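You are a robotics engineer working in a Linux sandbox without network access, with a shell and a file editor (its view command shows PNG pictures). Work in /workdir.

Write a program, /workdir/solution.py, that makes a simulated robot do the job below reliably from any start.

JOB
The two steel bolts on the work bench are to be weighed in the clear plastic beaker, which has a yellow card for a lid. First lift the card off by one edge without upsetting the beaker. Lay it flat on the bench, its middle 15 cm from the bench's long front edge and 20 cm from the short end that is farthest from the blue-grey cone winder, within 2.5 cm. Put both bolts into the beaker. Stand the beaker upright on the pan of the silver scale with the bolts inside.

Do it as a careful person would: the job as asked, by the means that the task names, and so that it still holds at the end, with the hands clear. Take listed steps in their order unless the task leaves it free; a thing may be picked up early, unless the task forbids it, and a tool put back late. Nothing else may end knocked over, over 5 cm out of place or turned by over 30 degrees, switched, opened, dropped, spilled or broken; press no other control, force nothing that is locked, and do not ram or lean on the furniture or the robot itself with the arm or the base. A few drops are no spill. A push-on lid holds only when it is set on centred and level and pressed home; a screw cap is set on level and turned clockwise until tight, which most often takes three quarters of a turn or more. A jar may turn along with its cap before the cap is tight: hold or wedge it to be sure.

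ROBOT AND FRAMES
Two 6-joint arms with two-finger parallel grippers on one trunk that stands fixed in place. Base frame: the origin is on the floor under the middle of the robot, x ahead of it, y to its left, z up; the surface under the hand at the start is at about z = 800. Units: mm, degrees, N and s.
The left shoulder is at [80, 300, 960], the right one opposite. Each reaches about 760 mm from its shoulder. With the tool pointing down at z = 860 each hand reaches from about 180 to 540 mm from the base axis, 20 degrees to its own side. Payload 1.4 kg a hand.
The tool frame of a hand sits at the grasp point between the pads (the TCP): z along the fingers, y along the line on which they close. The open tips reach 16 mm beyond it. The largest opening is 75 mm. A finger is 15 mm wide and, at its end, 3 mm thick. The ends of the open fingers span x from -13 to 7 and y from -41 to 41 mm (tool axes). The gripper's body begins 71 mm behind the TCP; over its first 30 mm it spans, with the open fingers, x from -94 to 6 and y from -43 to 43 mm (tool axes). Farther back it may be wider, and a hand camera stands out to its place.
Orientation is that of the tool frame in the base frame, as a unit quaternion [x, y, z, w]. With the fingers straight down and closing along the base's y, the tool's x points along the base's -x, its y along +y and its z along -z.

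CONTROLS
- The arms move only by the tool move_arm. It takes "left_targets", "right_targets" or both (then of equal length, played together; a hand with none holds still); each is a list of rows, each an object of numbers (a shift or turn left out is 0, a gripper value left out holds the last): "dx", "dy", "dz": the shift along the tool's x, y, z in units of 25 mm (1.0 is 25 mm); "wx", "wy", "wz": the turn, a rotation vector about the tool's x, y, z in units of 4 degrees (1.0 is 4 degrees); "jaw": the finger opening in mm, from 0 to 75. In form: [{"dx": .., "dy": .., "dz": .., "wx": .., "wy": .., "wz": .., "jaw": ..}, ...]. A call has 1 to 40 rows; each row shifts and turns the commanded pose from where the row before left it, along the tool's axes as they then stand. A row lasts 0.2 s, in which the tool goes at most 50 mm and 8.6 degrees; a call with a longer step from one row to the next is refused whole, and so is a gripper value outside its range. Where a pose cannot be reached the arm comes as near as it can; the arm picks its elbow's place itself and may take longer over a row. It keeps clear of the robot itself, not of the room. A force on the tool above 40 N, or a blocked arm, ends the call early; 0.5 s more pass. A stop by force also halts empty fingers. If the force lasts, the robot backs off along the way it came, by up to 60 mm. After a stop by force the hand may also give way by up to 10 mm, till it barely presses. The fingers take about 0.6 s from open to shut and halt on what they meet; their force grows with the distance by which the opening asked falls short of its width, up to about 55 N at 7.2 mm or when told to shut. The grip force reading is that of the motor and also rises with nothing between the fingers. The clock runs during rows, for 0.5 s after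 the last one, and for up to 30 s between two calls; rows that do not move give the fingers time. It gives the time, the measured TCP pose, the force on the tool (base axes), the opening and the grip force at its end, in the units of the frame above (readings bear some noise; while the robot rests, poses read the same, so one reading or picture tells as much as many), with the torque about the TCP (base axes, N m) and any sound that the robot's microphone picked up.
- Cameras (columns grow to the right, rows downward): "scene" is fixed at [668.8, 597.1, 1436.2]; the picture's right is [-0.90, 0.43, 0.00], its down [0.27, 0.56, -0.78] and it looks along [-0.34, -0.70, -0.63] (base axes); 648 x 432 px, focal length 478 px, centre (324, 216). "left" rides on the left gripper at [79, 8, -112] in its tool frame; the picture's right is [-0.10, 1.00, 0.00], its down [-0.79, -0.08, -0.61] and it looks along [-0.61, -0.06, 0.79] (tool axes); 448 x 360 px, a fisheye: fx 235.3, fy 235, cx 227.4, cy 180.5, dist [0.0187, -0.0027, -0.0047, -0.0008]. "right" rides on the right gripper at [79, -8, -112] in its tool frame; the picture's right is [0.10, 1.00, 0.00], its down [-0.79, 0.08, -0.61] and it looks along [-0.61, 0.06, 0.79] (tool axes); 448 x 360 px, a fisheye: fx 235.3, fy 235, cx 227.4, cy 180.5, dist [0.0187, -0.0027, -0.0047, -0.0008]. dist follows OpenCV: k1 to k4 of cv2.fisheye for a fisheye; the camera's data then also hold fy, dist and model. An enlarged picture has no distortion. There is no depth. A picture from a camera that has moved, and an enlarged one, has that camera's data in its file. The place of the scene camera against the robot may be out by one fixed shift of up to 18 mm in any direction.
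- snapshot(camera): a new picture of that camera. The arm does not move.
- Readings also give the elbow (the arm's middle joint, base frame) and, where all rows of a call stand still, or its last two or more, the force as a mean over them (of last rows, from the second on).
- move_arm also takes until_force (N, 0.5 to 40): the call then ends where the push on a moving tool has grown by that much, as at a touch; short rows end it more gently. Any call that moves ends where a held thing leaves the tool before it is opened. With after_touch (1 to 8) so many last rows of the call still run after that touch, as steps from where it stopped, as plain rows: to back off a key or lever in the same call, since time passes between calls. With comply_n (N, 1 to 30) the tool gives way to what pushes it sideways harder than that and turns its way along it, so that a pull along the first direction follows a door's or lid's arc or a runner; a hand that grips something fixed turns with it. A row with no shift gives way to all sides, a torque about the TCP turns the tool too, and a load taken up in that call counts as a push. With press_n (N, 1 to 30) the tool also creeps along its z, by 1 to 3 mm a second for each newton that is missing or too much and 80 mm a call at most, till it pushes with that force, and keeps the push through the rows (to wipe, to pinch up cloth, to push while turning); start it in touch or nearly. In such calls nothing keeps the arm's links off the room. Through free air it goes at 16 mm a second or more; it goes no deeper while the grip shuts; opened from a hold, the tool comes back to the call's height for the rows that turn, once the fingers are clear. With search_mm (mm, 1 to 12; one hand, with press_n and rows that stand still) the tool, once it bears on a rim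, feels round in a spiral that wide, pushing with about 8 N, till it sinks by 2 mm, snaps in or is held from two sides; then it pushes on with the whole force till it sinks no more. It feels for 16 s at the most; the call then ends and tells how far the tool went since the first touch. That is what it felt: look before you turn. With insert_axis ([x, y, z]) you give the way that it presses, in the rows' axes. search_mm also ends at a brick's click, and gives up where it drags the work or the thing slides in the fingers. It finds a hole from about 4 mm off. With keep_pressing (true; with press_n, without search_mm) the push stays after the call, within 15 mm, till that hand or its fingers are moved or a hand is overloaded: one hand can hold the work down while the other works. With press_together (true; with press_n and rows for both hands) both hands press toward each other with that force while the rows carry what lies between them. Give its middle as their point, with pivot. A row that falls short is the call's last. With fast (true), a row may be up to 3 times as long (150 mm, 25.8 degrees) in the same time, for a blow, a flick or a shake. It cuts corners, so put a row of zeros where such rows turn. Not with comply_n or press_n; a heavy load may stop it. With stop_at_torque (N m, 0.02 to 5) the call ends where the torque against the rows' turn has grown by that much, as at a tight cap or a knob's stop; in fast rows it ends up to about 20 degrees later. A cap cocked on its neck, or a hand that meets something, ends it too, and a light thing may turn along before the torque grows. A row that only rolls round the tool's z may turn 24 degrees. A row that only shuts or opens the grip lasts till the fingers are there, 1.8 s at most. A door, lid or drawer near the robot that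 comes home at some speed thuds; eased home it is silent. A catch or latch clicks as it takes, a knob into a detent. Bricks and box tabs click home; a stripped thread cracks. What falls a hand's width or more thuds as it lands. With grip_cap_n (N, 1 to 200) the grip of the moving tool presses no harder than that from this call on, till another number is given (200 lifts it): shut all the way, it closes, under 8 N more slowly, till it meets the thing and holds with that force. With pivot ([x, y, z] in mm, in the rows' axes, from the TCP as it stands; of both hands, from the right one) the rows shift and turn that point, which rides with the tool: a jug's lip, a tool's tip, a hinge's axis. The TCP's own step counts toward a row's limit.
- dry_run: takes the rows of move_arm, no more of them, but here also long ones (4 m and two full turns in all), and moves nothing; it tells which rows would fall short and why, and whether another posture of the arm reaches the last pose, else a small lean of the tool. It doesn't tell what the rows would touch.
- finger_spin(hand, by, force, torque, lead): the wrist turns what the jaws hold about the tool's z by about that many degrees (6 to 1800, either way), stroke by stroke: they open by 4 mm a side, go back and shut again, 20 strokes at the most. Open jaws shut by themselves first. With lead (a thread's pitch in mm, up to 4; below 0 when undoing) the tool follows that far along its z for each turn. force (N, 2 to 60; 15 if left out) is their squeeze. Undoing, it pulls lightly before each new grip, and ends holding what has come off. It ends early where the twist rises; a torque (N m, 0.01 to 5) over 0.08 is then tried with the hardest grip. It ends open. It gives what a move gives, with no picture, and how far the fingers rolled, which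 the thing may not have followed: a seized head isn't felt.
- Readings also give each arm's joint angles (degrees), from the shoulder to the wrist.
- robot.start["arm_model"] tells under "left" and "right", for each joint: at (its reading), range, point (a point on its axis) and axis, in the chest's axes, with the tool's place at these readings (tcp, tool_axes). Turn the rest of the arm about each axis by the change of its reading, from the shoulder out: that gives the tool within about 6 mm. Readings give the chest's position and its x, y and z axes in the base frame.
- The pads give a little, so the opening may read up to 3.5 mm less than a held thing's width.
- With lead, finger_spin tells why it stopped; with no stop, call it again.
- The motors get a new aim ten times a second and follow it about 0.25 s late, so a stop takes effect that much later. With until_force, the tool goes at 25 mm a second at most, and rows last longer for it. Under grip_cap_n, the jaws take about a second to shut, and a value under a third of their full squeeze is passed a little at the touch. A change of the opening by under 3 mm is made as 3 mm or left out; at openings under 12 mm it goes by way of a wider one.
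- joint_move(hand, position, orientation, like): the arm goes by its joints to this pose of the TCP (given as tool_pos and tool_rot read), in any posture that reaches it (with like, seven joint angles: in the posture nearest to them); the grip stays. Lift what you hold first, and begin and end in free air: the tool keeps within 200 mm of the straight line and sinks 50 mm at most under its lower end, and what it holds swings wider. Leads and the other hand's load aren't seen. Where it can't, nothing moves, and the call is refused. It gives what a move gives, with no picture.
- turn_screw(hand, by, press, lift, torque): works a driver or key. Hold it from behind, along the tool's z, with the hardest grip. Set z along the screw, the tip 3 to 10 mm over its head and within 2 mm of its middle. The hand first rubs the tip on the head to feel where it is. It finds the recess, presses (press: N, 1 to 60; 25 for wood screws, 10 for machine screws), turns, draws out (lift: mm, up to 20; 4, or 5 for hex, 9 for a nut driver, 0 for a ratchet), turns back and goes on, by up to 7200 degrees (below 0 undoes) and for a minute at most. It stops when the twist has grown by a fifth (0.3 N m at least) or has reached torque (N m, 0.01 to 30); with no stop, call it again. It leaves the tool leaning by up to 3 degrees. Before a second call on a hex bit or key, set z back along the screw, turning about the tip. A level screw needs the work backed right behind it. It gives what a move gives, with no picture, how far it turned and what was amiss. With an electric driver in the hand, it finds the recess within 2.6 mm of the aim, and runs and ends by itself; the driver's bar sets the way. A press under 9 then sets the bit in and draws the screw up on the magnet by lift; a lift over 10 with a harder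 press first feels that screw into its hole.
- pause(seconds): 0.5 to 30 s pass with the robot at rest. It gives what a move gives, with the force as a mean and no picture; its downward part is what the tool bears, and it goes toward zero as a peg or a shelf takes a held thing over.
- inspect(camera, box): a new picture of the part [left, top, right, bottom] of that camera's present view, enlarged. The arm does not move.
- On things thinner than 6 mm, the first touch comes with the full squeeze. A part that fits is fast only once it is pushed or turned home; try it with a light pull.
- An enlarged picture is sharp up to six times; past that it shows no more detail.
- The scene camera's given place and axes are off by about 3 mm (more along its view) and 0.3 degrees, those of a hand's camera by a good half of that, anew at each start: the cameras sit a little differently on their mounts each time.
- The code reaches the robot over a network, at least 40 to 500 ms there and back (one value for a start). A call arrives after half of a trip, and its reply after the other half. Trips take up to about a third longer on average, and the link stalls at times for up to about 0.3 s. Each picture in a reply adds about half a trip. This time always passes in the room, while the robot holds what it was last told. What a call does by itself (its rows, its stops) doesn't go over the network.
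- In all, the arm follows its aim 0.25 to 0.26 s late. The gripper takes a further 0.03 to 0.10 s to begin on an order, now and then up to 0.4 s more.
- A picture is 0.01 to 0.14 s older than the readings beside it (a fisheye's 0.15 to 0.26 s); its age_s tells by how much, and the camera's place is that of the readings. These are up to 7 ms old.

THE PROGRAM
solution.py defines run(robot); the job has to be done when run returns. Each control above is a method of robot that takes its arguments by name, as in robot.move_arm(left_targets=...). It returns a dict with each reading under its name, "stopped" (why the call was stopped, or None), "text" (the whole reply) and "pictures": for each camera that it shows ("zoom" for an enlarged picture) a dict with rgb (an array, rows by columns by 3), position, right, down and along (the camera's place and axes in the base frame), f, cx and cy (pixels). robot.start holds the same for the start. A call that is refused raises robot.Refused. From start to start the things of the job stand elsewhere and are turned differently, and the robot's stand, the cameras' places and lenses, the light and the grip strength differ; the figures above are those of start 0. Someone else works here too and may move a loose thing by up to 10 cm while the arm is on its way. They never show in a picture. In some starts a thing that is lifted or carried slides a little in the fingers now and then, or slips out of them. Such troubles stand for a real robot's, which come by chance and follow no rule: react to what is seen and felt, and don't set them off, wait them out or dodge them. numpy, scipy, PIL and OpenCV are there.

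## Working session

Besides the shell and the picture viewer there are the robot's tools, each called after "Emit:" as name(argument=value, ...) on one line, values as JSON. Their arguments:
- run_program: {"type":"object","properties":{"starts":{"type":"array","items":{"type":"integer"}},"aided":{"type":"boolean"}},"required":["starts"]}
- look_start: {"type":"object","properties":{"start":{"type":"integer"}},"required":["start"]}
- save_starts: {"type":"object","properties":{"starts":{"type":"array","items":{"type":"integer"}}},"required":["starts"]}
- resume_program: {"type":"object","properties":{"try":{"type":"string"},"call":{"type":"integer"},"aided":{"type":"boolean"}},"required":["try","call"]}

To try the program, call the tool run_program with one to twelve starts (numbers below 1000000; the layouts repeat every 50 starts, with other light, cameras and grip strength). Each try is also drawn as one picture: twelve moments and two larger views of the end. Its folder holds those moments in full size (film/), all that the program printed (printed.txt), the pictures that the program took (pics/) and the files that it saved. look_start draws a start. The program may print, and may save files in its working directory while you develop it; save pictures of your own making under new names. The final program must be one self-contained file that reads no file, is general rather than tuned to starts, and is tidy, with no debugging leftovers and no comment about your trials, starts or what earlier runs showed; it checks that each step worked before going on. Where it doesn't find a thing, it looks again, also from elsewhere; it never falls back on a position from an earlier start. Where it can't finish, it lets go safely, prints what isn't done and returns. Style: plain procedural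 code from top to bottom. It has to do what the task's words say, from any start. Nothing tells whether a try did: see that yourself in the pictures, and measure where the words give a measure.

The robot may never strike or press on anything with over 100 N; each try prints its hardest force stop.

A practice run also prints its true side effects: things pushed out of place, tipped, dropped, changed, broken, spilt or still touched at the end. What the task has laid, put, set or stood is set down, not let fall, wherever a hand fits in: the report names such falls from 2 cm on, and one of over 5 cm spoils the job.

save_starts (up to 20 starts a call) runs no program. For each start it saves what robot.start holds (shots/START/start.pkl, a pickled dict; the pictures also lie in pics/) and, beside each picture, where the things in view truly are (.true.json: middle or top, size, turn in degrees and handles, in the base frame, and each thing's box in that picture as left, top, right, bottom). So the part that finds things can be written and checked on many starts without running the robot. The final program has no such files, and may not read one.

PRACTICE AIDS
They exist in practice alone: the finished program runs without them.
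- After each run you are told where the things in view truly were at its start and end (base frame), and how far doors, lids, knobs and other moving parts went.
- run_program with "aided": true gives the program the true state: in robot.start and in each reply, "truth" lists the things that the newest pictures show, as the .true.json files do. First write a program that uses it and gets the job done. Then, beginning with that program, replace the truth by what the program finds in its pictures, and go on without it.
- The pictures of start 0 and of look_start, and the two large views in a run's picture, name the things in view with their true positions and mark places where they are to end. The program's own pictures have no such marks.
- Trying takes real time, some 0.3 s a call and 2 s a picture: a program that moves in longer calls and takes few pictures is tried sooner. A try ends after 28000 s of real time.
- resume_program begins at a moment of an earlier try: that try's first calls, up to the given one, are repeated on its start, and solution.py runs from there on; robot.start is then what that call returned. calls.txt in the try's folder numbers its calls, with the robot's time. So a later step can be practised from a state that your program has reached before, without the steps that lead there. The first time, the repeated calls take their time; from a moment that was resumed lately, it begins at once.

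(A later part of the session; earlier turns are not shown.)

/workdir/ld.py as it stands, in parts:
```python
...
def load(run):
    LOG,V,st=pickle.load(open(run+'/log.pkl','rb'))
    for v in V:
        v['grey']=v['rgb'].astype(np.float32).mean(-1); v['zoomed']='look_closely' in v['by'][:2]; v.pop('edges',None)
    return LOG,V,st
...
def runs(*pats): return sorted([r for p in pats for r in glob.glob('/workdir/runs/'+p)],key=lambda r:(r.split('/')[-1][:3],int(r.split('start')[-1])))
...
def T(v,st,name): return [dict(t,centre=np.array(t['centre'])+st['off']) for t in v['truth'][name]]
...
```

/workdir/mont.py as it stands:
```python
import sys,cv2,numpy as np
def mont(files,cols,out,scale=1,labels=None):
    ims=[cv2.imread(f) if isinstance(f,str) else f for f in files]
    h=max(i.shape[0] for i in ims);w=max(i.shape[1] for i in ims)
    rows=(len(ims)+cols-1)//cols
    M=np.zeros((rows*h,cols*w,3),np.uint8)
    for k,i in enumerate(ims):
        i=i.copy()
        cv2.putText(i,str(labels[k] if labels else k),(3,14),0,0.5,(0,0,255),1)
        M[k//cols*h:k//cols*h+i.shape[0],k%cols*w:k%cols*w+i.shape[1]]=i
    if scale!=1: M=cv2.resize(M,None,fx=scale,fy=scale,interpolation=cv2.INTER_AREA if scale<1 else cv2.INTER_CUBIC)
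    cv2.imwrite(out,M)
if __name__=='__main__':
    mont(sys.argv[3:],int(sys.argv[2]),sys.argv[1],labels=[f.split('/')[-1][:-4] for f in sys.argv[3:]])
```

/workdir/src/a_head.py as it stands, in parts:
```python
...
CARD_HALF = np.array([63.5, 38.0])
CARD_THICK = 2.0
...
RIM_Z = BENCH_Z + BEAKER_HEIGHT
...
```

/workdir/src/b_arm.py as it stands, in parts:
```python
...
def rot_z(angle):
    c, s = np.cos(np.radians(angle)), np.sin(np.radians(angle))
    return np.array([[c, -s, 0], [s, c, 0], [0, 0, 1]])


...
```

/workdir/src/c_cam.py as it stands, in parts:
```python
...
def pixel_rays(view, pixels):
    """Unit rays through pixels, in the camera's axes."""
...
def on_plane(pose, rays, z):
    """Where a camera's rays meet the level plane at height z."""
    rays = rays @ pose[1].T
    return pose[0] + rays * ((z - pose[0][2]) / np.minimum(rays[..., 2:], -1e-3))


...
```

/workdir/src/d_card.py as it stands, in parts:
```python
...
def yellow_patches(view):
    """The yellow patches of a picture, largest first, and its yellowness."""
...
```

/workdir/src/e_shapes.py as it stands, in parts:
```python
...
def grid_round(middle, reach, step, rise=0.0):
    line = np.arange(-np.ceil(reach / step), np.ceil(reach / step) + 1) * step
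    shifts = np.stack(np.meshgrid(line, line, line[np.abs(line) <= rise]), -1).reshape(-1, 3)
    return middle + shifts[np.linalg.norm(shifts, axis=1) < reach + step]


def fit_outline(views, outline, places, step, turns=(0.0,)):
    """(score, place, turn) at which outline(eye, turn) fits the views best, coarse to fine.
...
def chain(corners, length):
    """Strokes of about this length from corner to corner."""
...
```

```bash
cd /workdir; cat src/e_shapes.py src/f_afind.py src/f_cardwork.py
```

```text
# ---------------------------------------------------------------- matching outlines to pictures

def edge_field(view, spread):
    """The edges' directions as doubled angles, spread over some pixels; faint edges count less."""
    if "edges" not in view:
        shade = cv2.GaussianBlur(np.log(view["grey"] + 30), (0, 0), 1.1 if view["zoomed"] else 0.6)
        dx, dy = cv2.Sobel(shade, -1, 1, 0), cv2.Sobel(shade, -1, 0, 1)
        power = dx * dx + dy * dy
        power += 5 * np.median(power[view["grey"] > np.median(view["grey"])]) + 1e-4
        view["edges"] = np.dstack([dy * dy - dx * dx, -2 * dx * dy]) / power[..., None]
        view["edges"][own_hand_mask(view)] = 0
    return cv2.GaussianBlur(view["edges"], (0, 0), max(spread, 0.3))


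def match(view, field, strokes, places):
    """How well (0 to 1) an outline, given as short strokes, lies on edges at each of the places."""
    scores = []
    for part in np.array_split(places, len(places) // 2000 + 1):
        ends = project(view, part[:, None, None] + strokes).astype(np.float32)
        dx, dy = np.moveaxis(ends[:, :, 1] - ends[:, :, 0], -1, 0)
        length = np.hypot(dx, dy) + 1e-6
        found = cv2.remap(field, ends.mean(2), None, cv2.INTER_LINEAR)
        along = (found[..., 0] * (dx * dx - dy * dy) + found[..., 1] * 2 * dx * dy) / length
        scores.append(along.sum(1) / length.sum(1))
    return np.concatenate(scores)


def grid_round(middle, reach, step, rise=0.0):
    line = np.arange(-np.ceil(reach / step), np.ceil(reach / step) + 1) * step
    shifts = np.stack(np.meshgrid(line, line, line[np.abs(line) <= rise]), -1).reshape(-1, 3)
    return middle + shifts[np.linalg.norm(shifts, axis=1) < reach + step]


def fit_outline(views, outline, places, step, turns=(0.0,)):
    """(score, place, turn) at which outline(eye, turn) fits the views best, coarse to fine.

    It starts from a grid of places with this step; the height is free if theirs differ.
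    """
    place, turn_step, rise = places.mean(0), np.ptp(turns[:2]), np.ptp(places[:, 2])
    while True:
        scores = np.zeros((len(turns), len(places)))
        for view in views:
            eye = view["pose"][0] - place
            field = edge_field(view, 0.5 * step * view["f"] / np.linalg.norm(eye))
            scores += [match(view, field, outline(eye, turn), places) for turn in turns]
        row, column = np.unravel_index(scores.argmax(), scores.shape)
        place, turn = places[column], turns[row]
        if step < 0.3:
            return scores.max() / len(views), place, turn
        places, step, turn_step = grid_round(place, 2 * step, step / 2, rise), step / 2, turn_step / 2
        turns = turn + turn_step * np.array([-1, 0, 1] if turn_step else [0])


def chain(corners, length):
    """Strokes of about this length from corner to corner."""
    strokes = []
    for a, b in zip(corners, corners[1:]):
        points = np.linspace(a, b, int(np.linalg.norm(b - a) / length) + 2)
        strokes += zip(points, points[1:])
    return np.array(strokes)


def ring_corners(radius, z, sides):
    angles = np.linspace(0, 2 * np.pi, sides + 1)
    return np.stack([radius * np.cos(angles), radius * np.sin(angles), np.full(sides + 1, z)], -1)


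def flank_strokes(eye, low, high, length):
    """The two flanks of a round body between two rings (radius, z), as seen from the eye."""
    radius = low[0] + (high[0] - low[0]) * (eye[2] - low[1]) / (high[1] - low[1])
    if np.hypot(*eye[:2]) <= radius:
        return np.zeros((0, 2, 3))
    toward, half = np.arctan2(eye[1], eye[0]), np.arccos(radius / np.hypot(*eye[:2]))
    return np.vstack([chain(np.array([[r * np.cos(a), r * np.sin(a), z] for r, z in (low, high)]), length)
                      for a in (toward - half, toward + half)])


def bolt_strokes(eye):
    """The edges of a bolt that stands on its head which can be seen from the eye."""
    under, over = (ring_corners(HEAD_CORNER, z, 6) for z in (0.0, HEAD_HEIGHT))
    strokes = np.vstack([chain(under, 3), chain(over, 3), chain(ring_corners(4.6, BOLT_LENGTH, 12), 3),
                         flank_strokes(eye, (SHANK_RADIUS, HEAD_HEIGHT), (SHANK_RADIUS, BOLT_LENGTH), 2)]
                        + [chain(np.array(pair), 4) for pair in zip(under[1:], over[1:])])
    sight = strokes.mean(1)[:, None] + np.arange(1, 30)[:, None] * eye / np.linalg.norm(eye)
    radius, z = np.hypot(sight[..., 0], sight[..., 1]), sight[..., 2]
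    solid = np.where(z < HEAD_HEIGHT - 0.1, 8.3, SHANK_RADIUS - 0.5)
    return strokes[~((radius < solid) & (z > 0.1) & (z < BOLT_LENGTH - 0.1)).any(1)]


def standing_bolt(eye, turn):
    return bolt_strokes(eye @ rot_z(turn)) @ rot_z(turn).T


def lying_bolt(eye, turn):
    """A bolt on its side, its shank toward the turn; its place is on the bench under its middle."""
    axes = rot_z(turn) @ rot_y(102) @ rot_z(30)
    head = np.array([0, 0, 7.0]) - axes[:, 2] * BOLT_LENGTH / 2
    return head + bolt_strokes((eye - head) @ axes) @ axes.T


def beaker_outline(eye, _):
    rim, floor = ring_corners(RIM_RADIUS, BEAKER_HEIGHT, 60), ring_corners(FOOT_RADIUS, 2.0, 30)
    return np.vstack([chain(rim, 9), chain(floor, 9),
                      flank_strokes(eye, (FOOT_RADIUS + 0.7, 4.0), (RIM_RADIUS + 0.3, BEAKER_HEIGHT), 4)])


def scale_outline(_, turn):
    """The scale's top with its display and its button; the pan lies toward the turn."""
    corner = ring_corners(20.0, 0.0, 12)[:4] + np.r_[SCALE_HALF - 20, 0]
    half = np.vstack([corner, corner[::-1] * [-1, 1, 1]])
    edge = np.vstack([half, half * [-1, -1, 1], half[:1]])
    display = np.array([[-99, -30, 0], [-75, -30, 0], [-75, 30, 0], [-99, 30, 0], [-99, -30, 0]], float)
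    button = chain(ring_corners(9.5, 1.5, 8) + [-86, -55, 0], 20)
    return np.vstack([chain(edge, 20), chain(display, 20), button, button]) @ rot_z(turn).T


# ---------------------------------------------------------------- finding the things

def bench_places(st, step, z=BENCH_Z):
    """A grid over the part of the bench that the hands can reach."""
    along, inward = np.meshgrid(np.arange(0.0, 1200.0, step), np.arange(0.0, 450.0, step))
    places = bench_edge_line(st["bench"], 0, along, inward).reshape(-1, 3) + UP * (z - BENCH_Z)
    return places[np.minimum(*(flat_distance(places, shoulder(hand)) for hand in SIDE)) < 690]


def behind_things(st, view, places):
    """Which of these places show on or just beside the card, the beaker or the scale."""
    def at_level(z):
        return places + (view["pose"][0] - places) * (z - places[:, 2:]) / (view["pose"][0][2] - places[:, 2:])

    card, beaker, scale = st["card"], st["beaker"], st["scale"]
    behind = outside_rectangle(at_level(card[2]), card, card[3], CARD_HALF) < 12
    behind |= outside_rectangle(at_level(SCALE_Z), scale, scale[2], SCALE_HALF, 20.0) < 14
    for rise in np.linspace(0, BEAKER_HEIGHT, 5):
        behind |= flat_distance(at_level(beaker[2] + rise), beaker) < RIM_RADIUS + 8
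    return behind


def bolt_candidates(st, view, count):
    """The places on the bench that look most like a small thing with edges all round."""
    places = bench_places(st, 3.0, BENCH_Z + 10)
    if view["camera"] != "scene":
        places = places[np.linalg.norm(places - view["pose"][0], axis=1) < 380]
    pixels = project(view, places)
    shade = cv2.GaussianBlur(np.log(view["grey"] + 60), (0, 0), 0.6)
    dx, dy = cv2.Sobel(shade, -1, 1, 0), cv2.Sobel(shade, -1, 0, 1)
    power = dx * dx + dy * dy + 0.06
    spread = 2.5 if view["camera"] == "scene" else 5.0
    xx, xy, yy = (sample(cv2.GaussianBlur(product / power, (0, 0), spread), pixels)
                  for product in (dx * dx, dx * dy, dy * dy))
    scores = xx + yy - np.hypot(xx - yy, 2 * xy)
    bright = sample(cv2.blur(view["grey"], (15, 15)), pixels) / np.percentile(view["grey"], 90)
    scores *= np.where(behind_things(st, view, places) | (bright < 0.55), 0.2, 1.0)
    scores *= in_picture(view, pixels, 8) & (sample(own_hand_mask(view, 14).astype(np.uint8), pixels) == 0)
    found = []
    while len(found) < count and scores.any():
        found.append(at_height(places[scores.argmax()], BENCH_Z))
        scores[flat_distance(places, found[-1]) < 24] = 0
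    return found


def find_scale(st):
    """Notes the scale's middle and yaw."""
    for camera in vantage_points(st):
        view = look(st, camera)
        places = bench_places(st, 9.0, SCALE_Z)
        searches = [(places, np.arange(0.0, 360.0, 10.0))]
        if st["scale"] is not None:
            searches.insert(0, (places[flat_distance(places, st["scale"]) < 130],
                                st["scale"][2] + np.arange(-30.0, 31.0, 10.0)))
        for places, turns in searches:
            score, place, yaw = fit_outline([view], scale_outline, places, 9.0, turns)
            if score > 0.45:
                st["scale"] = np.r_[place[:2], yaw]
                return
    raise Interrupted("the scale was not found")


def search_beaker(st, view, middle, reach):
    """(score, place) of the beaker upright near the middle, on the bench or on the scale."""
    fits = [(0.0, None)]
    for z in (BENCH_Z, SCALE_Z):
        places = grid_round(at_height(middle, z), reach, 3.0)
        beside_scale = outside_rectangle(places, st["scale"], st["scale"][2], SCALE_HALF)
        places = places[beside_scale > 15 if z == BENCH_Z else beside_scale < 0]
        if len(places):
            fits.append(fit_outline([view], beaker_outline, places, 3.0)[:2])
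    return max(fits, key=lambda fit: fit[0])


def find_beaker(st):
    """Notes where the beaker stands, upright."""
    for camera in vantage_points(st, st["beaker"] + UP * 40):
        view = look_closely(st, camera, st["beaker"] + UP * 40, 80.0)
        score, place = search_beaker(st, view, st["beaker"], 20.0) if view else (0.0, None)
        if score < 0.45:
            _, place = search_beaker(st, look(st, camera), st["beaker"], 330.0 if camera == "scene" else 150.0)
            view = look_closely(st, camera, place + UP * 40, 80.0)
            score, place = search_beaker(st, view, place, 20.0) if view else (0.0, None)
        if score > 0.45:
            st["beaker"] = place
            return
    raise Interrupted("the beaker was not found upright")


def identify_bolt(st, camera, place):
    """The loose bolt that a close picture shows near the place, and that picture."""
    view = look_closely(st, camera, at_height(place, BENCH_Z + 12), 36.0)
    if view is None:
        return None, None
    standing = fit_outline([view], standing_bolt, grid_round(place, 18.0, 1.5), 1.5, np.arange(0.0, 60.0, 15.0))
    lying = fit_outline([view], lying_bolt, grid_round(place, 22.0, 2.0), 2.0, np.arange(0.0, 360.0, 15.0))
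    score, place, turn = max(standing, lying, key=lambda fit: fit[0])
    if score < 0.46 or flat_distance(place, st["beaker"]) < FOOT_RADIUS + 4:
        return None, view
    return {"place": place, "axis": turn if lying[0] > standing[0] else None}, view


def find_bolts(st):
    """Notes the bolts that are still on the bench."""
    wanted, known, found = BOLT_COUNT - st["bolts_in"], [bolt["place"] for bolt in st["bolts"]], []
    for camera in vantage_points(st, st["beaker"]):
        for place in known + bolt_candidates(st, look(st, camera), 6 if camera == "scene" else 3):
            if len(found) < wanted and all(flat_distance(place, bolt["place"]) > 14 for bolt in found):
                bolt, _ = identify_bolt(st, camera, place)
                if bolt and all(flat_distance(bolt["place"], other["place"]) > 10 for other in found):
                    found.append(bolt)
        if len(found) == wanted:
            break
    st["bolts"] = found


def across_sight(view, seen, expected):
    """The shift that brings an expected point onto the line of sight through the point as seen.

    A hand's camera tells the direction to a thing much better than its distance.
    """
    sight = (seen - view["pose"][0]) / np.linalg.norm(seen - view["pose"][0])
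    return (seen - expected) - sight * ((seen - expected) @ sight)


def sight_beaker(st, hand, expected, height):
    """By how much the hand's camera sees the beaker, at this height on it, off its expected place."""
    view = look_closely(st, hand, expected + UP * 50, 68.0)
    if view is not None:
        score, place, _ = fit_outline([view], beaker_outline, grid_round(expected, 15.0, 1.5, 15.0), 1.5)
        if score > 0.36:
            return across_sight(view, place + UP * height, expected + UP * height)
    raise Interrupted("the beaker was not where it was expected")


# ---------------------------------------------------------------- the card

def standing_things(st, beaker=True, but=None):
    """The beaker and the loose bolts as upright cylinders (x, y, radius, top)."""
    things = [(*bolt["place"][:2], 11.0 if bolt["axis"] is None else 17.0, BENCH_Z + BOLT_LENGTH)
              for bolt in st["bolts"] if bolt is not but]
    if beaker:
        things.append((*st["beaker"][:2], RIM_RADIUS + 1.5, st["beaker"][2] + BEAKER_HEIGHT))
    return things


def card_goal(st):
    return bench_edge_line(st["bench"], 0, CARD_GOAL[1], CARD_GOAL[0])


def card_grips():
    """Ways to pinch one edge of the card by its faces, best first.

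    Each is given in a frame at the card's middle whose x runs from the pinched edge to the
    opposite one: (cost, that frame's turn on the card, half sizes, TCP place, tool axes).
    """
    grips = []
    for turn, skew, flip in itertools.product((0, 90, 180, 270), (0, 15, -15, 30, -30), (1, -1)):
        half = CARD_HALF if turn % 180 == 0 else CARD_HALF[::-1]
        axes = tool_axes(skew, 90, 90 * flip)
        for aside in ((0, 16, -16) if turn % 180 == 0 else (48, -48)):
            tip = np.array([20 - half[0], aside, CARD_THICK / 2])
            cost = abs(skew) / 3 + abs(aside) / 3
            grips.append((cost, turn, half, tip - axes @ [2, 0, 16], axes))
    return sorted(grips, key=lambda grip: grip[0])


def card_pick_poses(card, grip, pitch):
    """Tool poses before the edge, on it, and lifted, and the opening to come with.

    With a pitch, the shutting fingers raise the near edge while the card rests on the far rim.
    """
    _, turn, half, place, axes = grip
    frame, far_rim = rot_z(card[3] + turn), np.array([RIM_RADIUS, 0, 0])
    ahead = frame @ axes[:, 2]
    place = card[:3] + frame @ (far_rim + rot_y(pitch) @ (place - far_rim))
    axes = frame @ rot_y(pitch) @ axes
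    jaw = max(35.0, 2 * (half[0] + RIM_RADIUS) * np.sin(np.radians(pitch)) + 20)
    return [(place - ahead * 42, axes), (place, axes), (place + UP * 22, axes)], jaw


def card_lay_poses(goal, grip, heading):
    """(pose, opening) for each stage of laying the card down with its far edge toward the heading.

    The far edge is set down first; the fingers open, the lower one lets the near edge down
    and draws out from under it.
    """
    _, _, half, place, axes = grip
    frame, slope = rot_z(heading), rot_y(np.degrees(np.arcsin(39 / (2 * half[0] - 4))))
    slope = slope if half[0] > half[1] else rot_y(24)
    far_edge = np.array([half[0], 0, 0])
    touch = (goal + frame @ (far_edge + slope @ (place - far_edge)) + UP * 2, frame @ slope @ axes)
    stages = [((touch[0] + UP * 25, touch[1]), 0), (touch, 0)]
    tip = goal + frame @ (place + axes @ [2, 0, 16])
    ahead = frame @ axes[:, 2]
    lower = -np.sign(axes[2, 1])
    for pitch, jaw, rise, back in ((30, 12, 20, 0), (42, 28, 9, 3), (42, 28, 5, 5), (42, 28, 5, 38)):
        steep = rot_vector(np.cross(UP, ahead) * pitch) @ frame @ axes
        lower_tip = at_height(tip - ahead * back, BENCH_Z + rise)
        stages.append(((lower_tip - steep @ [2, lower * jaw / 2, 16], steep), jaw))
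    return stages


def plan_card_lay(st, hand, grip):
    """(cost, stages) of the best way to lay the card down from this grip, or None."""
    goal, things = card_goal(st), standing_things(st)
    options = []
    for swing in range(-90, 91, 15):
        heading = heading_to(hand, goal) + swing
        stages = card_lay_poses(goal, grip, heading)
        room = reach_room(st, hand, [pose for pose, _ in stages])
        if room < 4:
            continue
        gap = min(arm_gap(st, hand, pose, jaw, things) for pose, jaw in stages)
        spare = min(outside_rectangle(np.array(thing), goal, heading, grip[2]) - thing[2]
                    for thing in things)
        if gap > 6 and spare > 3:
            options.append((max(0, 15 - room) + max(0, 25 - gap) + max(0, 20 - spare)
                            + abs(swing) / 15, stages))
    return min(options, key=lambda option: option[0], default=None)


def plan_card(st):
    """(hand, picking poses, opening, laying stages) for the easiest way to take the card off."""
    best, lays = (np.inf, None), {}
    for pitch, (number, grip), hand in itertools.product((0, 8, 15), enumerate(card_grips()), SIDE):
        cost = grip[0] + 0.6 * pitch + (10 if hand == "left" else 0)
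        cost += 20 if pitch and grip[1] % 180 else 0
        if cost >= best[0]:
            continue
        poses, jaw = card_pick_poses(st["card"], grip, pitch)
        room = reach_room(st, hand, poses + [raised(poses[0], 70)])
        cost += 2 * max(0, 9 - room)
        if room < 3 or cost >= best[0]:
            continue
        if min(arm_gap(st, hand, pose, jaw, standing_things(st)) for pose in poses[:2]) < 5:
            continue
        if (number, hand) not in lays:
            lays[number, hand] = plan_card_lay(st, hand, grip)
        lay = lays[number, hand]
        if lay is not None and cost + lay[0] < best[0]:
            best = (cost + lay[0], (hand, poses, jaw, lay[1]))
    return best[1]
```

```bash
cd /workdir; cat src/g_plan.py src/y_state.py src/dev.py; cat src/t3.py; cat ld.py
```

```text
# ---------------------------------------------------------------- planning for the bolts and the beaker

def tip_pose(point, heading, tilt):
    """The tool pose that puts the middle of the fingers' ends at a point."""
    axes = tool_axes(heading, tilt)
    return point - axes @ FINGER_END, axes


def plan_bolt_grasp(st, hand, bolt, best_tilt):
    """(cost, pose) of the best grasp on a bolt's shank, or None."""
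    toward, things = heading_to(hand, bolt["place"]), standing_things(st, but=bolt)
    if bolt["axis"] is None:
        point = at_height(bolt["place"], BENCH_Z + BOLT_LENGTH - 10)
        swings = range(-105, 106, 15)
    else:
        point = at_height(bolt["place"] + 3 * rot_z(bolt["axis"])[:, 0], BENCH_Z + 3.5)
        swings = [(bolt["axis"] + turn - toward + 180) % 360 - 180 for turn in (0, 180)]
    options = []
    for swing, tilt in itertools.product(swings, (0, 11, 22, 33, 44)):
        pose = tip_pose(point, toward + swing, tilt)
        room = reach_room(st, hand, [pose, raised(pose, RIM_Z + 40 - point[2])])
        gap = arm_gap(st, hand, pose, BOLT_JAW, things) if room > 3 else 0.0
        if gap > 4:
            options.append((max(0, 15 - room) + max(0, 22 - gap) + abs(swing) / 15 + abs(tilt - best_tilt) / 6, pose))
    return min(options, key=lambda option: option[0], default=None)


def plan_bolt_release(st, hand, beaker):
    """(tilt, pose) that has the fingers as deep in the beaker as they go freely, or None."""
    rim = beaker[2] + BEAKER_HEIGHT
    for tilt, depth, ahead in ((22, 45, 4), (28, 43, 9), (34, 38, 12)):
        heading = heading_to(hand, beaker)
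        pose = tip_pose(at_height(beaker, rim - depth) + ahead * rot_z(heading)[:, 0], heading, tilt)
        room = reach_room(st, hand, [pose, raised(pose, depth + 35)])
        if room > 4:
            return tilt, pose
    return None


def beaker_pose(beaker, heading, tilt):
    """The tool pose that has the fingers round the beaker's upper part."""
    point = beaker + UP * (BEAKER_HEIGHT - 24) + 9 * rot_z(heading)[:, 0]
    return tip_pose(point, heading, tilt)


def plan_beaker_carry(st, hand, origin, target):
    """(cost, pose at the origin, pose at the target) to carry the beaker upright, or None."""
    things = standing_things(st, beaker=False)
    options = []
    for tilt in (35, 42, 49, 56, 63):
        ends = []
        for beaker in (origin, target):
            poses = [beaker_pose(beaker, heading_to(hand, beaker) + swing, tilt) for swing in (0, 20, -20)]
            costs = [max(0, 15 - room) + k if room > 3 and arm_gap(st, hand, pose, 75, things) > 5 else np.inf
                     for k, pose in enumerate(poses)
                     for room in [reach_room(st, hand, [pose, raised(pose, 50)])]]
            ends.append((min(costs), poses[int(np.argmin(costs))]))
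        options.append((ends[0][0] + ends[1][0] + abs(tilt - 42) / 4, ends[0][1], ends[1][1]))
    best = min(options, key=lambda option: option[0])
    return best if best[0] < np.inf else None


def pan_middle(st):
    return at_height(st["scale"][:2] + PAN_OFFSET * rot_z(st["scale"][2])[:2, 0], SCALE_Z)


def plan_bolt(st, bolt):
    """(cost, hand, grasp) for the hand that best brings a bolt into the beaker, or None."""
    options = []
    for hand in SIDE:
        release = plan_bolt_release(st, hand, st["beaker"])
        grasp = release and plan_bolt_grasp(st, hand, bolt, release[0])
        if grasp:
            options.append((release[0] + grasp[0], hand, grasp[1]))
    return min(options, key=lambda option: option[0], default=None)


def free_spots(st):
    """Places on the bench, between the arms, where the beaker can stand clear of everything."""
    along, inward = np.meshgrid(np.arange(200.0, 700.0, 15.0), np.arange(55.0, 260.0, 15.0))
    spots = bench_edge_line(st["bench"], 0, along, inward).reshape(-1, 3)
    spare = np.minimum(outside_rectangle(spots, st["scale"], st["scale"][2], SCALE_HALF),
                       outside_rectangle(spots, st["card"], st["card"][3], CARD_HALF)) - 45
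    for x, y, radius, _ in standing_things(st, beaker=False):
        spare = np.minimum(spare, flat_distance(spots, (x, y)) - radius - 55)
    return spots[spare > 0], spare[spare > 0]


def plan_staging(st):
    """(hand, spot) to move the beaker to, so that the bolts and the scale are in reach, or None."""
    spots, spare = free_spots(st)
    far = np.maximum(*(flat_distance(spots, shoulder(hand)) for hand in SIDE))
    costs = np.maximum(far, 500) + 2 * np.maximum(0, 30 - spare) + 0.1 * flat_distance(spots, st["beaker"])
    for spot in spots[np.argsort(costs)[:60]]:
        staged = dict(st, beaker=spot)
        if all(plan_bolt(staged, bolt) for bolt in st["bolts"]):
            for hand in sorted(SIDE, key=lambda side: flat_distance(st["beaker"], shoulder(side))):
                if plan_beaker_carry(st, hand, st["beaker"], spot):
                    return hand, spot
    return None


def new_state(robot):
    start = robot.start
    st = {"robot": robot, "reply": start, "lenses": {},
          "aim": {hand: inverse(hand, *read_pose(start, hand)) for hand in SIDE},
          "jaw": {hand: start[hand + "_width"] for hand in SIDE},
          "parked": {hand: False for hand in SIDE},
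          "errors": {"left": np.zeros(15), "right": np.zeros(15), "scene": np.zeros(6)},
          "bench": None, "card": None, "beaker": None, "scale": None, "bolts": [],
          "bolts_in": 0, "card_touched": False, "way_out": None}
    for camera in ("scene", "left", "right"):
        lens = st["lenses"][camera] = make_view(st, camera, start["pictures"][camera])
        if camera != "scene":
            place, axes = lens["tool"]
            lens["mount"] = (axes.T @ (lens["pose"][0] - place), axes.T @ lens["pose"][1])
    return st



# ---- development wrapper
import pickle, time, traceback
np.set_printoptions(precision=1, suppress=True, linewidth=200)
LOG = []; NOTES = []; TRUTH = {}; VIEWS = []
def dbg(*a):
    NOTES.append('[%d] ' % len(LOG) + ' '.join(str(np.round(x, 2)) if isinstance(x, (float, np.floating)) else str(x) for x in a))
class Proxy:
    def __init__(s, r): s.r = r; s.start = r.start; s.Refused = r.Refused; s.note(r.start)
    def note(s, rep):
        if rep.get('truth'):
            for nm in {t['name'] for t in rep['truth']}: TRUTH[nm] = [t for t in rep['truth'] if t['name'] == nm]
    def __getattr__(s, name):
        def f(**k):
            rep = getattr(s.r, name)(**k); s.note(rep)
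            LOG.append((name, k, {a: b for a, b in rep.items() if a not in ('pictures', 'truth')}))
            if rep.get('stopped'): dbg('STOP', rep['stopped'])
            for l in rep.get('text', '').split('\n'):
                if 'leant' in l or 'out of reach' in l or 'slip' in l or 'slid' in l: dbg(l[:150])
            if 'sound' in rep.get('text', ''): dbg([l for l in rep['text'].split('\n') if 'sound' in l])
            return rep
        return f
_make_view = make_view
def make_view(st, camera, picture):
    v = _make_view(st, camera, picture); v['truth'] = dict(TRUTH); v['call'] = len(LOG); VIEWS.append(v); STATE[0] = st
    import inspect; v['by'] = [f.function for f in inspect.stack(0)[1:5]]
    return v
STATE = [None]
_follow = follow; FOLLOW = []
def follow(st, hand, poses, **k):
    a = tool_pose(st, hand)[0]; r = _follow(st, hand, poses, **k)
    FOLLOW.append((len(LOG), len(poses), poses[-1][0] - a, tool_pose(st, hand)[0] - poses[-1][0])); return r
_run = run
def run(robot):
    t0 = time.process_time()
    try: _run(Proxy(robot))
    except Exception: print(traceback.format_exc()[-900:]); dbg(traceback.format_exc())
    dbg('cpu', time.process_time() - t0)
    open('notes.txt', 'w').write('\n'.join(NOTES) + '\n')
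    STATE[0]['follow'] = FOLLOW; st = {k: v for k, v in STATE[0].items() if k not in ('robot', 'reply', 'views')}
    pickle.dump((LOG, [{k: x for k, x in v.items() if k != 'grey'} for v in VIEWS], st), open('log.pkl', 'wb'))
def truth_update(st):
    if 'off' not in st: st['off'] = np.r_[st['card'][:2] - TRUTH['batch record card'][0]['centre'][:2], 0]
    o = st['off']
    b = TRUTH['measuring beaker'][0]
    st['beaker'] = np.r_[(b['centre'] + o)[:2], BENCH_Z if b['centre'][2] < 852 else SCALE_Z]
    st['scale'] = np.r_[(TRUTH['bench scale'][0]['centre'] + o)[:2], 0]
    st['bolts'] = [dict(place=t['centre'] + o, axis=None if t['tilt'] < 30 else t['yaw']) for t in TRUTH['steel bolt'] if flat_distance(t['centre'] + o, st['beaker']) > 33]
    c = TRUTH['batch record card'][0]
    st['card'] = np.r_[(c['centre'] + o)[:2], RIM_Z if c['centre'][2] > 850 else BENCH_Z, c['yaw']]

def tell(st, tag):
    dbg(tag, ' '.join('%s %s/%s' % (n.split()[-1], np.array(t['centre']).astype(int), t.get('tilt')) for n in ('batch record card', 'measuring beaker', 'steel bolt') for t in TRUTH[n]))

def carry_beaker(st, hand, to):
    b = st['beaker']
    vp = viewing_pose(st, hand, b + UP * 50, 45, 0, distance=170)
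    travel(st, hand, *vp, RIM_Z + 20, jaw=75); look(st, hand); truth_update(st); b = st['beaker']
    _, (p, a), (p2, a2) = plan_beaker_carry(st, hand, b, to)
    back = -at_height(a[:, 2], 0) / np.linalg.norm(a[:2, 2])
    before = (p + back * 45 + UP * 12, a)
    travel(st, hand, *raised(before, 35), RIM_Z + 12, jaw=75); move_line(st, hand, *before, within=1.5)
    look(st, hand); tell(st, 'before beaker')
    move_line(st, hand, p + back * 22 + UP * 5, a, step=8, within=1.0); look(st, hand)
    move_line(st, hand, p, a, step=6, within=1.5)
    look(st, hand); tell(st, 'around')
    dbg('beaker width', set_jaw(st, hand, 0, 10), st['reply'][hand + '_grip_force']); look(st, hand); tell(st, 'gripped')
    z = p[2] - b[2] + 800 + 34
    move_line(st, hand, at_height(p, z), a, step=8); look(st, hand); look_closely(st, 'scene', b + UP * 70, 75); tell(st, 'lifted')
    move_line(st, hand, at_height(p2, z), a2, step=15, within=4); dbg('width', st['reply'][hand + '_width']); look(st, hand); tell(st, 'over')
    move_line(st, hand, p2 + UP * 8, a2, step=8); dbg(st['reply'][hand + '_ft_force']); move_line(st, hand, p2 - UP, a2, step=3, within=2); dbg(st['reply'][hand + '_ft_force']); look(st, hand); tell(st, 'down')
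    set_jaw(st, hand, 75)
    back = -at_height(a2[:, 2], 0) / np.linalg.norm(a2[:2, 2])
    move_line(st, hand, p2 + back * 45 + UP * 12, a2, step=6); look(st, hand)
    park(st, hand); look(st, 'scene'); look_closely(st, 'scene', to + UP * 40, 75); tell(st, 'beaker moved'); truth_update(st)

def run(robot):
    st = new_state(robot)
    for hand in SIDE: park(st, hand)
    ok = calibrate(st) or calibrate(st)
    dbg(ok, st['card'], TRUTH['batch record card'][0]['centre'], st['bench'], TRUTH['work bench top'][0]['top'])
    for k, e in st['errors'].items(): dbg(k, e)
    truth_update(st); tell(st, 'start')
    for b in st['bolts']: look_closely(st, 'scene', b['place'], 45)
    look_closely(st, 'scene', at_height(st['scale'], 818), 150)
    vp = viewing_pose(st, 'left', at_height(st['scale'], 818), 60, 0, distance=230)
    travel(st, 'left', *vp, RIM_Z + 35, jaw=75); look(st, 'left'); park(st, 'left')
    for attempt in range(3):
        look(st, 'scene'); truth_update(st); card = st['card']
        hand, (before, on, lifted), jaw0, stages = plan_card(st); dbg(hand, jaw0)
        travel(st, hand, before[0] + UP * 70, before[1], RIM_Z + 15, jaw=jaw0)
        look(st, hand); truth_update(st); tell(st, 'near card')
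        if flat_distance(card, st['card']) < 3: break
        park(st, hand)
    move_line(st, hand, *before, within=2); look(st, hand); tell(st, 'before card')
    move_line(st, hand, *on, step=8, within=1.5); dbg('on', tool_pose(st, hand)[0] - on[0]); look(st, hand)
    dbg('card width', set_jaw(st, hand, 0, 20), st['reply'][hand + '_grip_force']); look(st, hand); tell(st, 'pinched')
    move_line(st, hand, *lifted, step=6); look(st, hand); tell(st, 'lifted')
    move_line(st, hand, lifted[0] + UP * 45, lifted[1], step=12)
    travel(st, hand, stages[0][0][0] + UP * 80, stages[0][0][1], RIM_Z + 20); look(st, hand); look_closely(st, 'scene', card_goal(st) + UP * 120, 110); tell(st, 'over goal'); dbg('width', st['reply'][hand + '_width'])
    if st['reply'][hand + '_width'] < 0.8: print('card lost'); return
    for k, (pose, jaw) in enumerate(stages):
        if jaw != st['jaw'][hand]: set_jaw(st, hand, jaw)
        move_line(st, hand, *pose, step=8 if k else 15, within=2.0)
    move_line(st, hand, tool_pose(st, hand)[0] + UP * 60); look(st, hand); park(st, hand)
    look(st, 'scene'); look_closely(st, 'scene', card_goal(st), 100); look_closely(st, 'scene', st['beaker'] + UP * 40, 75); tell(st, 'laid'); truth_update(st); dbg('card off', st['card'][:2] - card_goal(st)[:2])
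    for n in range(4):
        if not st['bolts']: break
        if not (all(plan_bolt(st, b) for b in st['bolts'])):
            carry_beaker(st, *plan_staging(st))
        (_, hand, grasp), bolt = min(((plan_bolt(st, b), b) for b in st['bolts']), key=lambda o: o[0][0])
        dbg('bolt', hand, bolt['place'], bolt['axis'])
        vp = viewing_pose(st, hand, st['beaker'] + UP * 50, 45, 0, distance=170)
        travel(st, hand, *vp, RIM_Z + 20, jaw=BOLT_JAW); look(st, hand)
        hover = raised(grasp, 35)
        travel(st, hand, *raised(grasp, 85), RIM_Z + 15, jaw=BOLT_JAW); look(st, hand); move_line(st, hand, *hover, within=2)
        look(st, hand); look_closely(st, hand, bolt['place'], 32); truth_update(st); tell(st, 'hover')
        if min(flat_distance(b['place'], bolt['place']) for b in st['bolts']) > 3: park(st, hand); continue
        move_line(st, hand, *grasp, step=8, within=1.2); dbg('at bolt', tool_pose(st, hand)[0] - grasp[0])
        dbg('bolt width', set_jaw(st, hand, 0, 20), st['reply'][hand + '_grip_force'])
        move_line(st, hand, *raised(grasp, 105), step=15); look_closely(st, hand, bolt['place'] + UP * 105, 32); tell(st, 'bolt up'); dbg(tool_pose(st, hand)[0] + grasp[1] @ FINGER_END - st['off'], st['reply'][hand + '_width'])
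        _, inside = plan_bolt_release(st, hand, st['beaker'])
        over = raised(inside, 82)
        travel(st, hand, *over, RIM_Z + 30); settle(st, hand, over, 1.5)
        look(st, hand); look_closely(st, hand, st['beaker'] + UP * 75, 60); tell(st, 'over beaker'); dbg(st['reply'][hand + '_width'])
        old = st['beaker']; truth_update(st)
        if flat_distance(old, st['beaker']) > 2:
            _, inside = plan_bolt_release(st, hand, st['beaker']); over = raised(inside, 82); move_line(st, hand, *over, within=1.5)
        if st['reply'][hand + '_width'] > 4:
            inside = raised(inside, 0 if len(st['bolts']) == 2 else 8)
            move_line(st, hand, *raised(inside, 15), step=8, within=1.2); look(st, hand)
            move_line(st, hand, *inside, step=5, within=1.2); look(st, hand); tell(st, 'inside'); dbg(tool_pose(st, hand)[0] - inside[0])
            dbg('open', set_jaw(st, hand, 14)); look(st, hand); tell(st, 'released')
            move_line(st, hand, *over, step=10); look(st, hand)
        park(st, hand); look(st, 'scene'); look_closely(st, 'scene', st['beaker'] + UP * 40, 75); tell(st, 'bolt in'); truth_update(st)
    carry_beaker(st, 'left', pan_middle(st))
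import pickle,glob,sys,time,os,numpy as np,cv2
from mont import mont
np.set_printoptions(precision=1,suppress=True,linewidth=200)
for f in sorted(glob.glob('/workdir/src/[a-h]_*.py')): exec(open(f).read())
def load(run):
    LOG,V,st=pickle.load(open(run+'/log.pkl','rb'))
    for v in V:
        v['grey']=v['rgb'].astype(np.float32).mean(-1); v['zoomed']='look_closely' in v['by'][:2]; v.pop('edges',None)
    return LOG,V,st
def ring(c,r,z,n=90):
    a=np.linspace(0,2*np.pi,n); return np.stack([c[0]+r*np.cos(a),c[1]+r*np.sin(a),np.full(n,z)],-1)
def dots(im,uv,col,s=1,r=0):
    for u in np.atleast_2d(uv): cv2.circle(im,(int(round((u[0]+.5)*s-.5)),int(round((u[1]+.5)*s-.5))),r,col,-1)
def bgr(v,s=1): return cv2.resize(v['rgb'][...,::-1].copy(),None,fx=s,fy=s,interpolation=cv2.INTER_CUBIC)
def runs(*pats): return sorted([r for p in pats for r in glob.glob('/workdir/runs/'+p)],key=lambda r:(r.split('/')[-1][:3],int(r.split('start')[-1])))
def crop(v,p,rad,size=150):
    c=project(v,p); h=v['f']*rad/np.linalg.norm(p-v['pose'][0]); s=size/(2*h)
    M=np.array([[s,0,size/2-s*c[0]],[0,s,size/2-s*c[1]]]); return cv2.warpAffine(v['rgb'][...,::-1].copy(),M,(size,size),flags=cv2.INTER_CUBIC),M
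def T(v,st,name): return [dict(t,centre=np.array(t['centre'])+st['off']) for t in v['truth'][name]]
def draw(im,v,S,M=None,col=(0,0,255)):
    e=project(v,S)
    if M is not None: e=e@M[:,:2].T+M[:,2]
    for a,b in e: cv2.line(im,tuple((a*16).astype(int).tolist()),tuple(((a*.4+b*.6)*16).astype(int).tolist()),col,1,cv2.LINE_AA,4)
    return im
```

```bash
cd /workdir; cat c1.py; cat nt.py mont.py; ls runs; cat runs/012_start3/notes.txt | head -60; cat runs/012_start3/printed.txt | tail -20
```

```text
from ld import *
for run in runs('009_*','010_start[15]','012_*'):
    LOG,V,st=load(run); o=run[-7:]
    Z=[v for v in V if v['camera']=='scene' and v['by'][:2]==['look_closely','run']]
    H=[v for v in V if v['camera']=='right' and v['by'][:2]==['look','run']]
    for v,free in ((H[0],0),(H[0],1),(H[6],0),(H[6],1),(Z[4],0),(Z[4],1)):
        k=T(v,st,'batch record card')[0]; z=RIM_Z if k['centre'][2]>850 else 800
        c,sh=fit_card(v,card_outline(v,k['centre']),z if not free else RIM_Z,free)
        o+=' | None' if c is None else ' | %.2f %s %.0f'%(sh,(c[:3]-at_height(k['centre'],z)).round().astype(int),(c[3]-k['yaw']+90)%180-90)
    print(o)
import sys,re,numpy as np
for run in sys.argv[1:]:
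    last=None; out=[]
    for l in open(run+'/notes.txt'):
        m=re.match(r'\[(\d+)\] (.*?) ?card \[(.*?)\]/(\d+) beaker \[(.*?)\]/(\d+)',l)
        if m:
            b=np.array(m[5].split(),float)
            if last is not None and (np.linalg.norm(b-last)>2.5 or int(m[6])>3) and m[2] not in('lifted','over','down'): out.append(f'{m[2]}:{np.linalg.norm(b-last):.0f}/{m[6]}')
            if m[2] in('lifted','over','down') and b[2]>843: out.append(f'{m[2]} z{b[2]:.0f}/{m[6]}')
            if m[2]=='pinched': out.append('pinch z'+m[3].split()[2]+'/'+m[4])
            last=b
        elif re.search('STOP|sound|leant|reach|sli[pd]',l): out.append(l.strip()[:80])
        elif re.match(r'\[\d+\] (left|right) [\d.]+$',l): out.append(l.split(' ',1)[1].strip())
    print(run[-7:],' | '.join(out))
import sys,cv2,numpy as np
def mont(files,cols,out,scale=1,labels=None):
    ims=[cv2.imread(f) if isinstance(f,str) else f for f in files]
    h=max(i.shape[0] for i in ims);w=max(i.shape[1] for i in ims)
    rows=(len(ims)+cols-1)//cols
    M=np.zeros((rows*h,cols*w,3),np.uint8)
    for k,i in enumerate(ims):
        i=i.copy()
        cv2.putText(i,str(labels[k] if labels else k),(3,14),0,0.5,(0,0,255),1)
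        M[k//cols*h:k//cols*h+i.shape[0],k%cols*w:k%cols*w+i.shape[1]]=i
    if scale!=1: M=cv2.resize(M,None,fx=scale,fy=scale,interpolation=cv2.INTER_AREA if scale<1 else cv2.INTER_CUBIC)
    cv2.imwrite(out,M)
if __name__=='__main__':
    mont(sys.argv[3:],int(sys.argv[2]),sys.argv[1],labels=[f.split('/')[-1][:-4] for f in sys.argv[3:]])
002_start1
004_start4
005_start0
005_start19
005_start29
006_start29
007_start0
007_start21
008_start0
009_start0
009_start2
010_start1
010_start3
010_start4
010_start5
011_start3
012_start10
012_start11
012_start3
012_start4
012_start6
012_start7
012_start8
012_start9
[32] True [399.5 -43.7 885.8  96.4] [396.0, -44.0, 886.0] [ 292.9 -397.3   -0.1] [520.0, 350.0, 800.0]
[32] left [-0.4 -0.   0.3  0.8 -2.8 -1.1 -0.5  0.6 -1.5 -0.2  1.1 -1.   0.2  0.1  0.1]
[32] right [ 0.1 -0.1 -0.   2.4  1.5  3.9  0.4 -0.6 -0.1  0.6  1.   1.5 -0.1 -0.  -0.1]
[32] scene [22.1 -1.1  3.1  0.   0.1 -0.1]
[32] start card [396 -44 886]/0 beaker [396 -44 843]/0 bolt [507 -89 813]/0 bolt [339  91 813]/0
[44] right 70.21
[47] near card card [396 -44 886]/0 beaker [396 -44 843]/0 bolt [507 -89 813]/0 bolt [339  91 813]/0
[50] before card card [396 -44 886]/0 beaker [396 -44 843]/0 bolt [507 -89 813]/0 bolt [339  91 813]/0
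[54] on [ 0.  -0.3 -0.9]
[57] card width 1.7 19.3
[59] pinched card [397 -38 901]/13 beaker [396 -44 843]/0 bolt [507 -89 813]/0 bolt [339  91 813]/0
[62] lifted card [397 -38 919]/13 beaker [396 -44 843]/0 bolt [507 -89 813]/0 bolt [339  91 813]/0
[68] over goal card [ 446 -190  932]/16 beaker [396 -44 843]/0 bolt [507 -89 813]/0 bolt [339  91 813]/0
[68] width 1.7
[88] laid card [ 447 -192  801]/0 beaker [396 -44 843]/0 bolt [507 -89 813]/0 bolt [339  91 813]/0
[88] card off [7.3 5.9]
[88] bolt right [510.5 -88.7 813. ] None
[99] hover card [ 447 -192  801]/0 beaker [396 -44 843]/0 bolt [507 -89 813]/0 bolt [339  91 813]/0
[100] at bolt [-0.3 -0.5  1. ]
[101] bolt width 7.3 24.7
[104] bolt up card [ 447 -192  801]/0 beaker [396 -44 843]/0 bolt [506 -91 914]/1 bolt [339  91 813]/0
[104] [505.6 -91.1 917.1] 7.3
[111] over beaker card [ 447 -192  801]/0 beaker [396 -44 843]/0 bolt [399 -42 918]/0 bolt [339  91 813]/0
[111] 7.3
[119] inside card [ 447 -192  801]/0 beaker [396 -44 843]/0 bolt [398 -42 845]/1 bolt [339  91 813]/0
[119] [-0.9 -0.  -0.2]
[120] open 14.3
[122] released card [ 447 -192  801]/0 beaker [396 -44 843]/0 bolt [397 -43 817]/0 bolt [339  91 813]/0
[130] bolt in card [ 447 -192  801]/0 beaker [396 -44 843]/0 bolt [397 -43 817]/0 bolt [339  91 813]/0
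[130] bolt left [342.5  91.3 813. ] None
[143] hover card [ 447 -192  801]/0 beaker [396 -44 843]/0 bolt [397 -43 817]/0 bolt [339  91 813]/0
[149] at bolt [ 0.2  0.2 -0.4]
[150] bolt width 7.5 25.5
[153] bolt up card [ 447 -192  801]/0 beaker [396 -44 843]/0 bolt [397 -43 817]/0 bolt [338  92 916]/0
[153] [338.4  92.5 918.1] 7.5
[165] over beaker card [ 447 -192  801]/0 beaker [396 -44 843]/0 bolt [397 -43 817]/0 bolt [398 -46 917]/0
[165] 7.5
[171] inside card [ 447 -192  801]/0 beaker [396 -44 843]/0 bolt [397 -43 817]/0 bolt [398 -46 844]/0
[171] [-0.   0.8 -1. ]
[172] open 14.5
[174] released card [ 447 -192  801]/0 beaker [396 -44 843]/0 bolt [397 -43 817]/0 bolt [399 -46 844]/0
[182] bolt in card [ 447 -192  801]/0 beaker [396 -44 843]/0 bolt [397 -43 817]/0 bolt [399 -46 844]/0
[190] before beaker card [ 447 -192  801]/0 beaker [396 -44 843]/0 bolt [397 -43 817]/0 bolt [399 -46 844]/0
[200] around card [ 447 -192  801]/0 beaker [396 -44 843]/0 bolt [397 -43 817]/0 bolt [399 -46 844]/0
[201] beaker width 68.3 11.6
[203] gripped card [ 447 -192  801]/0 beaker [397 -43 843]/0 bolt [397 -42 817]/0 bolt [399 -45 844]/0
[208] lifted card [ 447 -192  801]/0 beaker [393 -39 868]/1 bolt [393 -38 843]/1 bolt [395 -41 869]/1
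[211] width 68.3
[213] over card [ 447 -192  801]/0 beaker [509 200 876]/1 bolt [509 200 850]/1 bolt [512 199 877]/1
[214] [-1.5, -0.2, 0.8]
[216] [-3.4, 0.8, 0.2]
[218] down card [ 447 -192  801]/0 beaker [510 200 861]/1 bolt [509 201 836]/1 bolt [512 200 862]/1
[227] beaker moved card [ 447 -192  801]/0 beaker [509 200 861]/0 bolt [509 201 835]/0 bolt [512 200 862]/0
[227] cpu 9.53
```

View /workdir/start0/pics/000_scene.png

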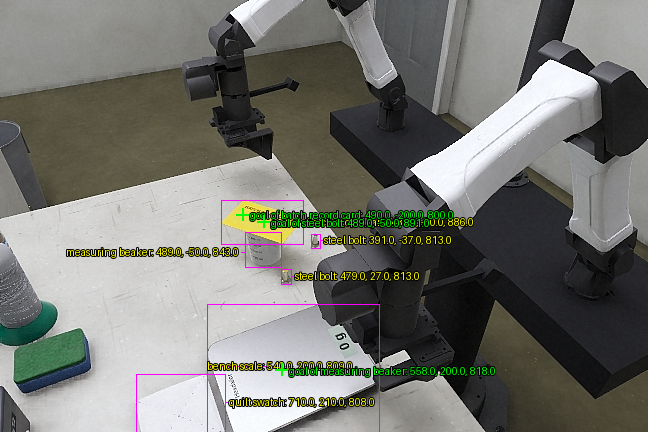

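```bash
cd /workdir; cat > c2.py <<'E'
from ld import *
def card_edges(_, turn):
    corners = np.array([[1, 1], [-1, 1], [-1, -1], [1, -1], [1, 1]]) * CARD_HALF
    return chain(np.c_[corners, np.full(5, CARD_THICK / 2)], 6) @ rot_z(turn).T
def yv(view):
    red, green, blue = np.moveaxis(view["rgb"].astype(np.float32), -1, 0)
    v=dict(view, grey=230 - np.clip(np.minimum(red, green) - blue, 25, 200)); v.pop('edges',None); return v
for run in runs('009_*','010_start[15]','012_*'):
    LOG,V,st=load(run); o=run[-7:]
    Z=[v for v in V if v['camera']=='scene' and v['by'][:2]==['look_closely','run']]
    H=[v for v in V if v['camera']=='right' and v['by'][:2]==['look','run']]
    Z0=[v for v in V if v['camera']=='scene' and v['zoomed']][0]
    t=time.time()
    for v in (Z0,H[0],Z[4]):
        k=T(v,st,'batch record card')[0]; z0=RIM_Z if k['centre'][2]>850 else 800
        ray=pixel_rays(v,np.argwhere(yellow_patches(v)[0][0]).mean(0)[::-1]); o+=' |'
        for z in (z0,RIM_Z+800-z0):
            s,p,a=fit_outline([yv(v)],card_edges,grid_round(on_plane(v['pose'],ray,z),40,4),4,np.arange(0,180,6.))
            o+=' %.2f'%s
            if z==z0: o+=' %s %.0f'%((p-k['centre'])[:2].round(1),(a-k['yaw']+90)%180-90)
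    print(o,'%.1f'%(time.time()-t))
E
python3 c2.py
```

```text
_start0 | nan [-24.  -53.6] 45 nan | nan [-22.5 -56.6] 45 nan | nan [-22.6 -56.5] 68 nan 1.1
numpy/_core/fromnumeric.py:3860: RuntimeWarning: Mean of empty slice.
  return _methods._mean(a, axis=axis, dtype=dtype,
numpy/_core/_methods.py:144: RuntimeWarning: invalid value encountered in divide
  ret = ret.dtype.type(ret / rcount)
Traceback (most recent call last):
  File "/workdir/c2.py", line 14, in <module>
    for v in (Z0,H[0],Z[4]):
                 ~^^^
IndexError: list index out of range
```

```bash
cd /workdir; sed -i 's/power\[view\["grey"\] > np.median(view\["grey"\])\]/power[view["grey"] >= np.median(view["grey"])]/' src/e_shapes.py
sed -i 's/for v in (Z0,H\[0\],Z\[4\]):/for v in (Z0,H[0],[z for z in Z if z["truth"]["batch record card"][0]["centre"][2]<810][0]):/; s/25, 200/0, 200/' c2.py; python3 c2.py
```

```text
_start0 | 1.00 [-0.3 -0.3] 0 0.78 | 0.91 [2.5 4.9] -1 0.66 | 0.98 [-0.8 -0.7] 0 0.42 0.9Traceback (most recent call last):
  File "/workdir/c2.py", line 14, in <module>
    for v in (Z0,H[0],[z for z in Z if z["truth"]["batch record card"][0]["centre"][2]<810][0]):
                 ~^^^
IndexError: list index out of range
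```

```bash
cd /workdir; sed -i "s/H=\[v for v in V if v\['camera'\]=='right' and v\['by'\]\[:2\]==\['look','run'\]\]/H=[v for v in V if v['camera']!='scene' and v['by'][:2]==['look','run']][1:]/" c2.py; python3 c2.py
```

```text
_start0 | 1.00 [-0.3 -0.3] 0 0.78 | 0.91 [2.5 4.9] -1 0.66 | 0.98 [-0.8 -0.7] 0 0.42 1.0
_start2 | 1.00 [-0.3  0.4] -0 0.67 | 0.96 [-0.3  0.4] 0 0.69 | 0.58 [-2.6 -0.5] -0 0.36 1.0
_start1 | 1.00 [-0.  -0.1] 0 0.45 | 0.98 [-4.6  2.5] 0 0.51 | 1.00 [-0.3 -0.8] 0 0.48 1.0
_start5 | 1.00 [-0.2 -0.7] 0 0.75 | 0.96 [-3.4  2.1] 1 0.65 | 1.00 [ 0.5 -3. ] 1 0.42 1.0
_start3 | 1.00 [-0.3 -0.3] -0 0.71 | 0.98 [-2.2  4.9] -1 0.69 | 1.00 [ 0.1 -0.4] -0 0.48 1.0
_start4 | 1.00 [-0.3 -0.4] 0 0.78 | 0.97 [3.8 3.8] -2 0.77 | 1.00 [-0.7 -1.2] 1 0.46 1.1
_start6 | 1.00 [-0.9  0.1] 0 0.50 | 0.98 [ 2.7 -1.4] -0 0.74 | 1.00 [-0.  -2.2] 0 0.47 1.0
_start7 | 1.00 [-0.2 -0.1] -0 0.47 | 0.97 [0.3 3.4] -1 0.67 | 1.00 [ 0.2 -2. ] 0 0.47 1.0
_start8 | 1.00 [-0.5 -0.4] 0 0.76 | 0.96 [-2.5  1.4] -1 0.80 | 1.00 [-0.8 -3.1] -0 0.48 1.0
_start9 | 1.00 [-0.5  0.1] 0 0.69 | 0.97 [1.2 2.2] 0 0.70 | 1.00 [ 0.4 -2.3] 1 0.49 1.0
start10 | 1.00 [-0.2 -0.1] 0 0.46 | 0.98 [-1.3 -1.4] -1 0.70 | 1.00 [ 1.4 -2.7] 1 0.49 1.0
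start11 | 1.00 [-0.5 -0.5] -1 0.70 | 0.98 [-1.3  1. ] -1 0.72 | 1.00 [-3.3 -0.7] -0 0.45 1.0
```

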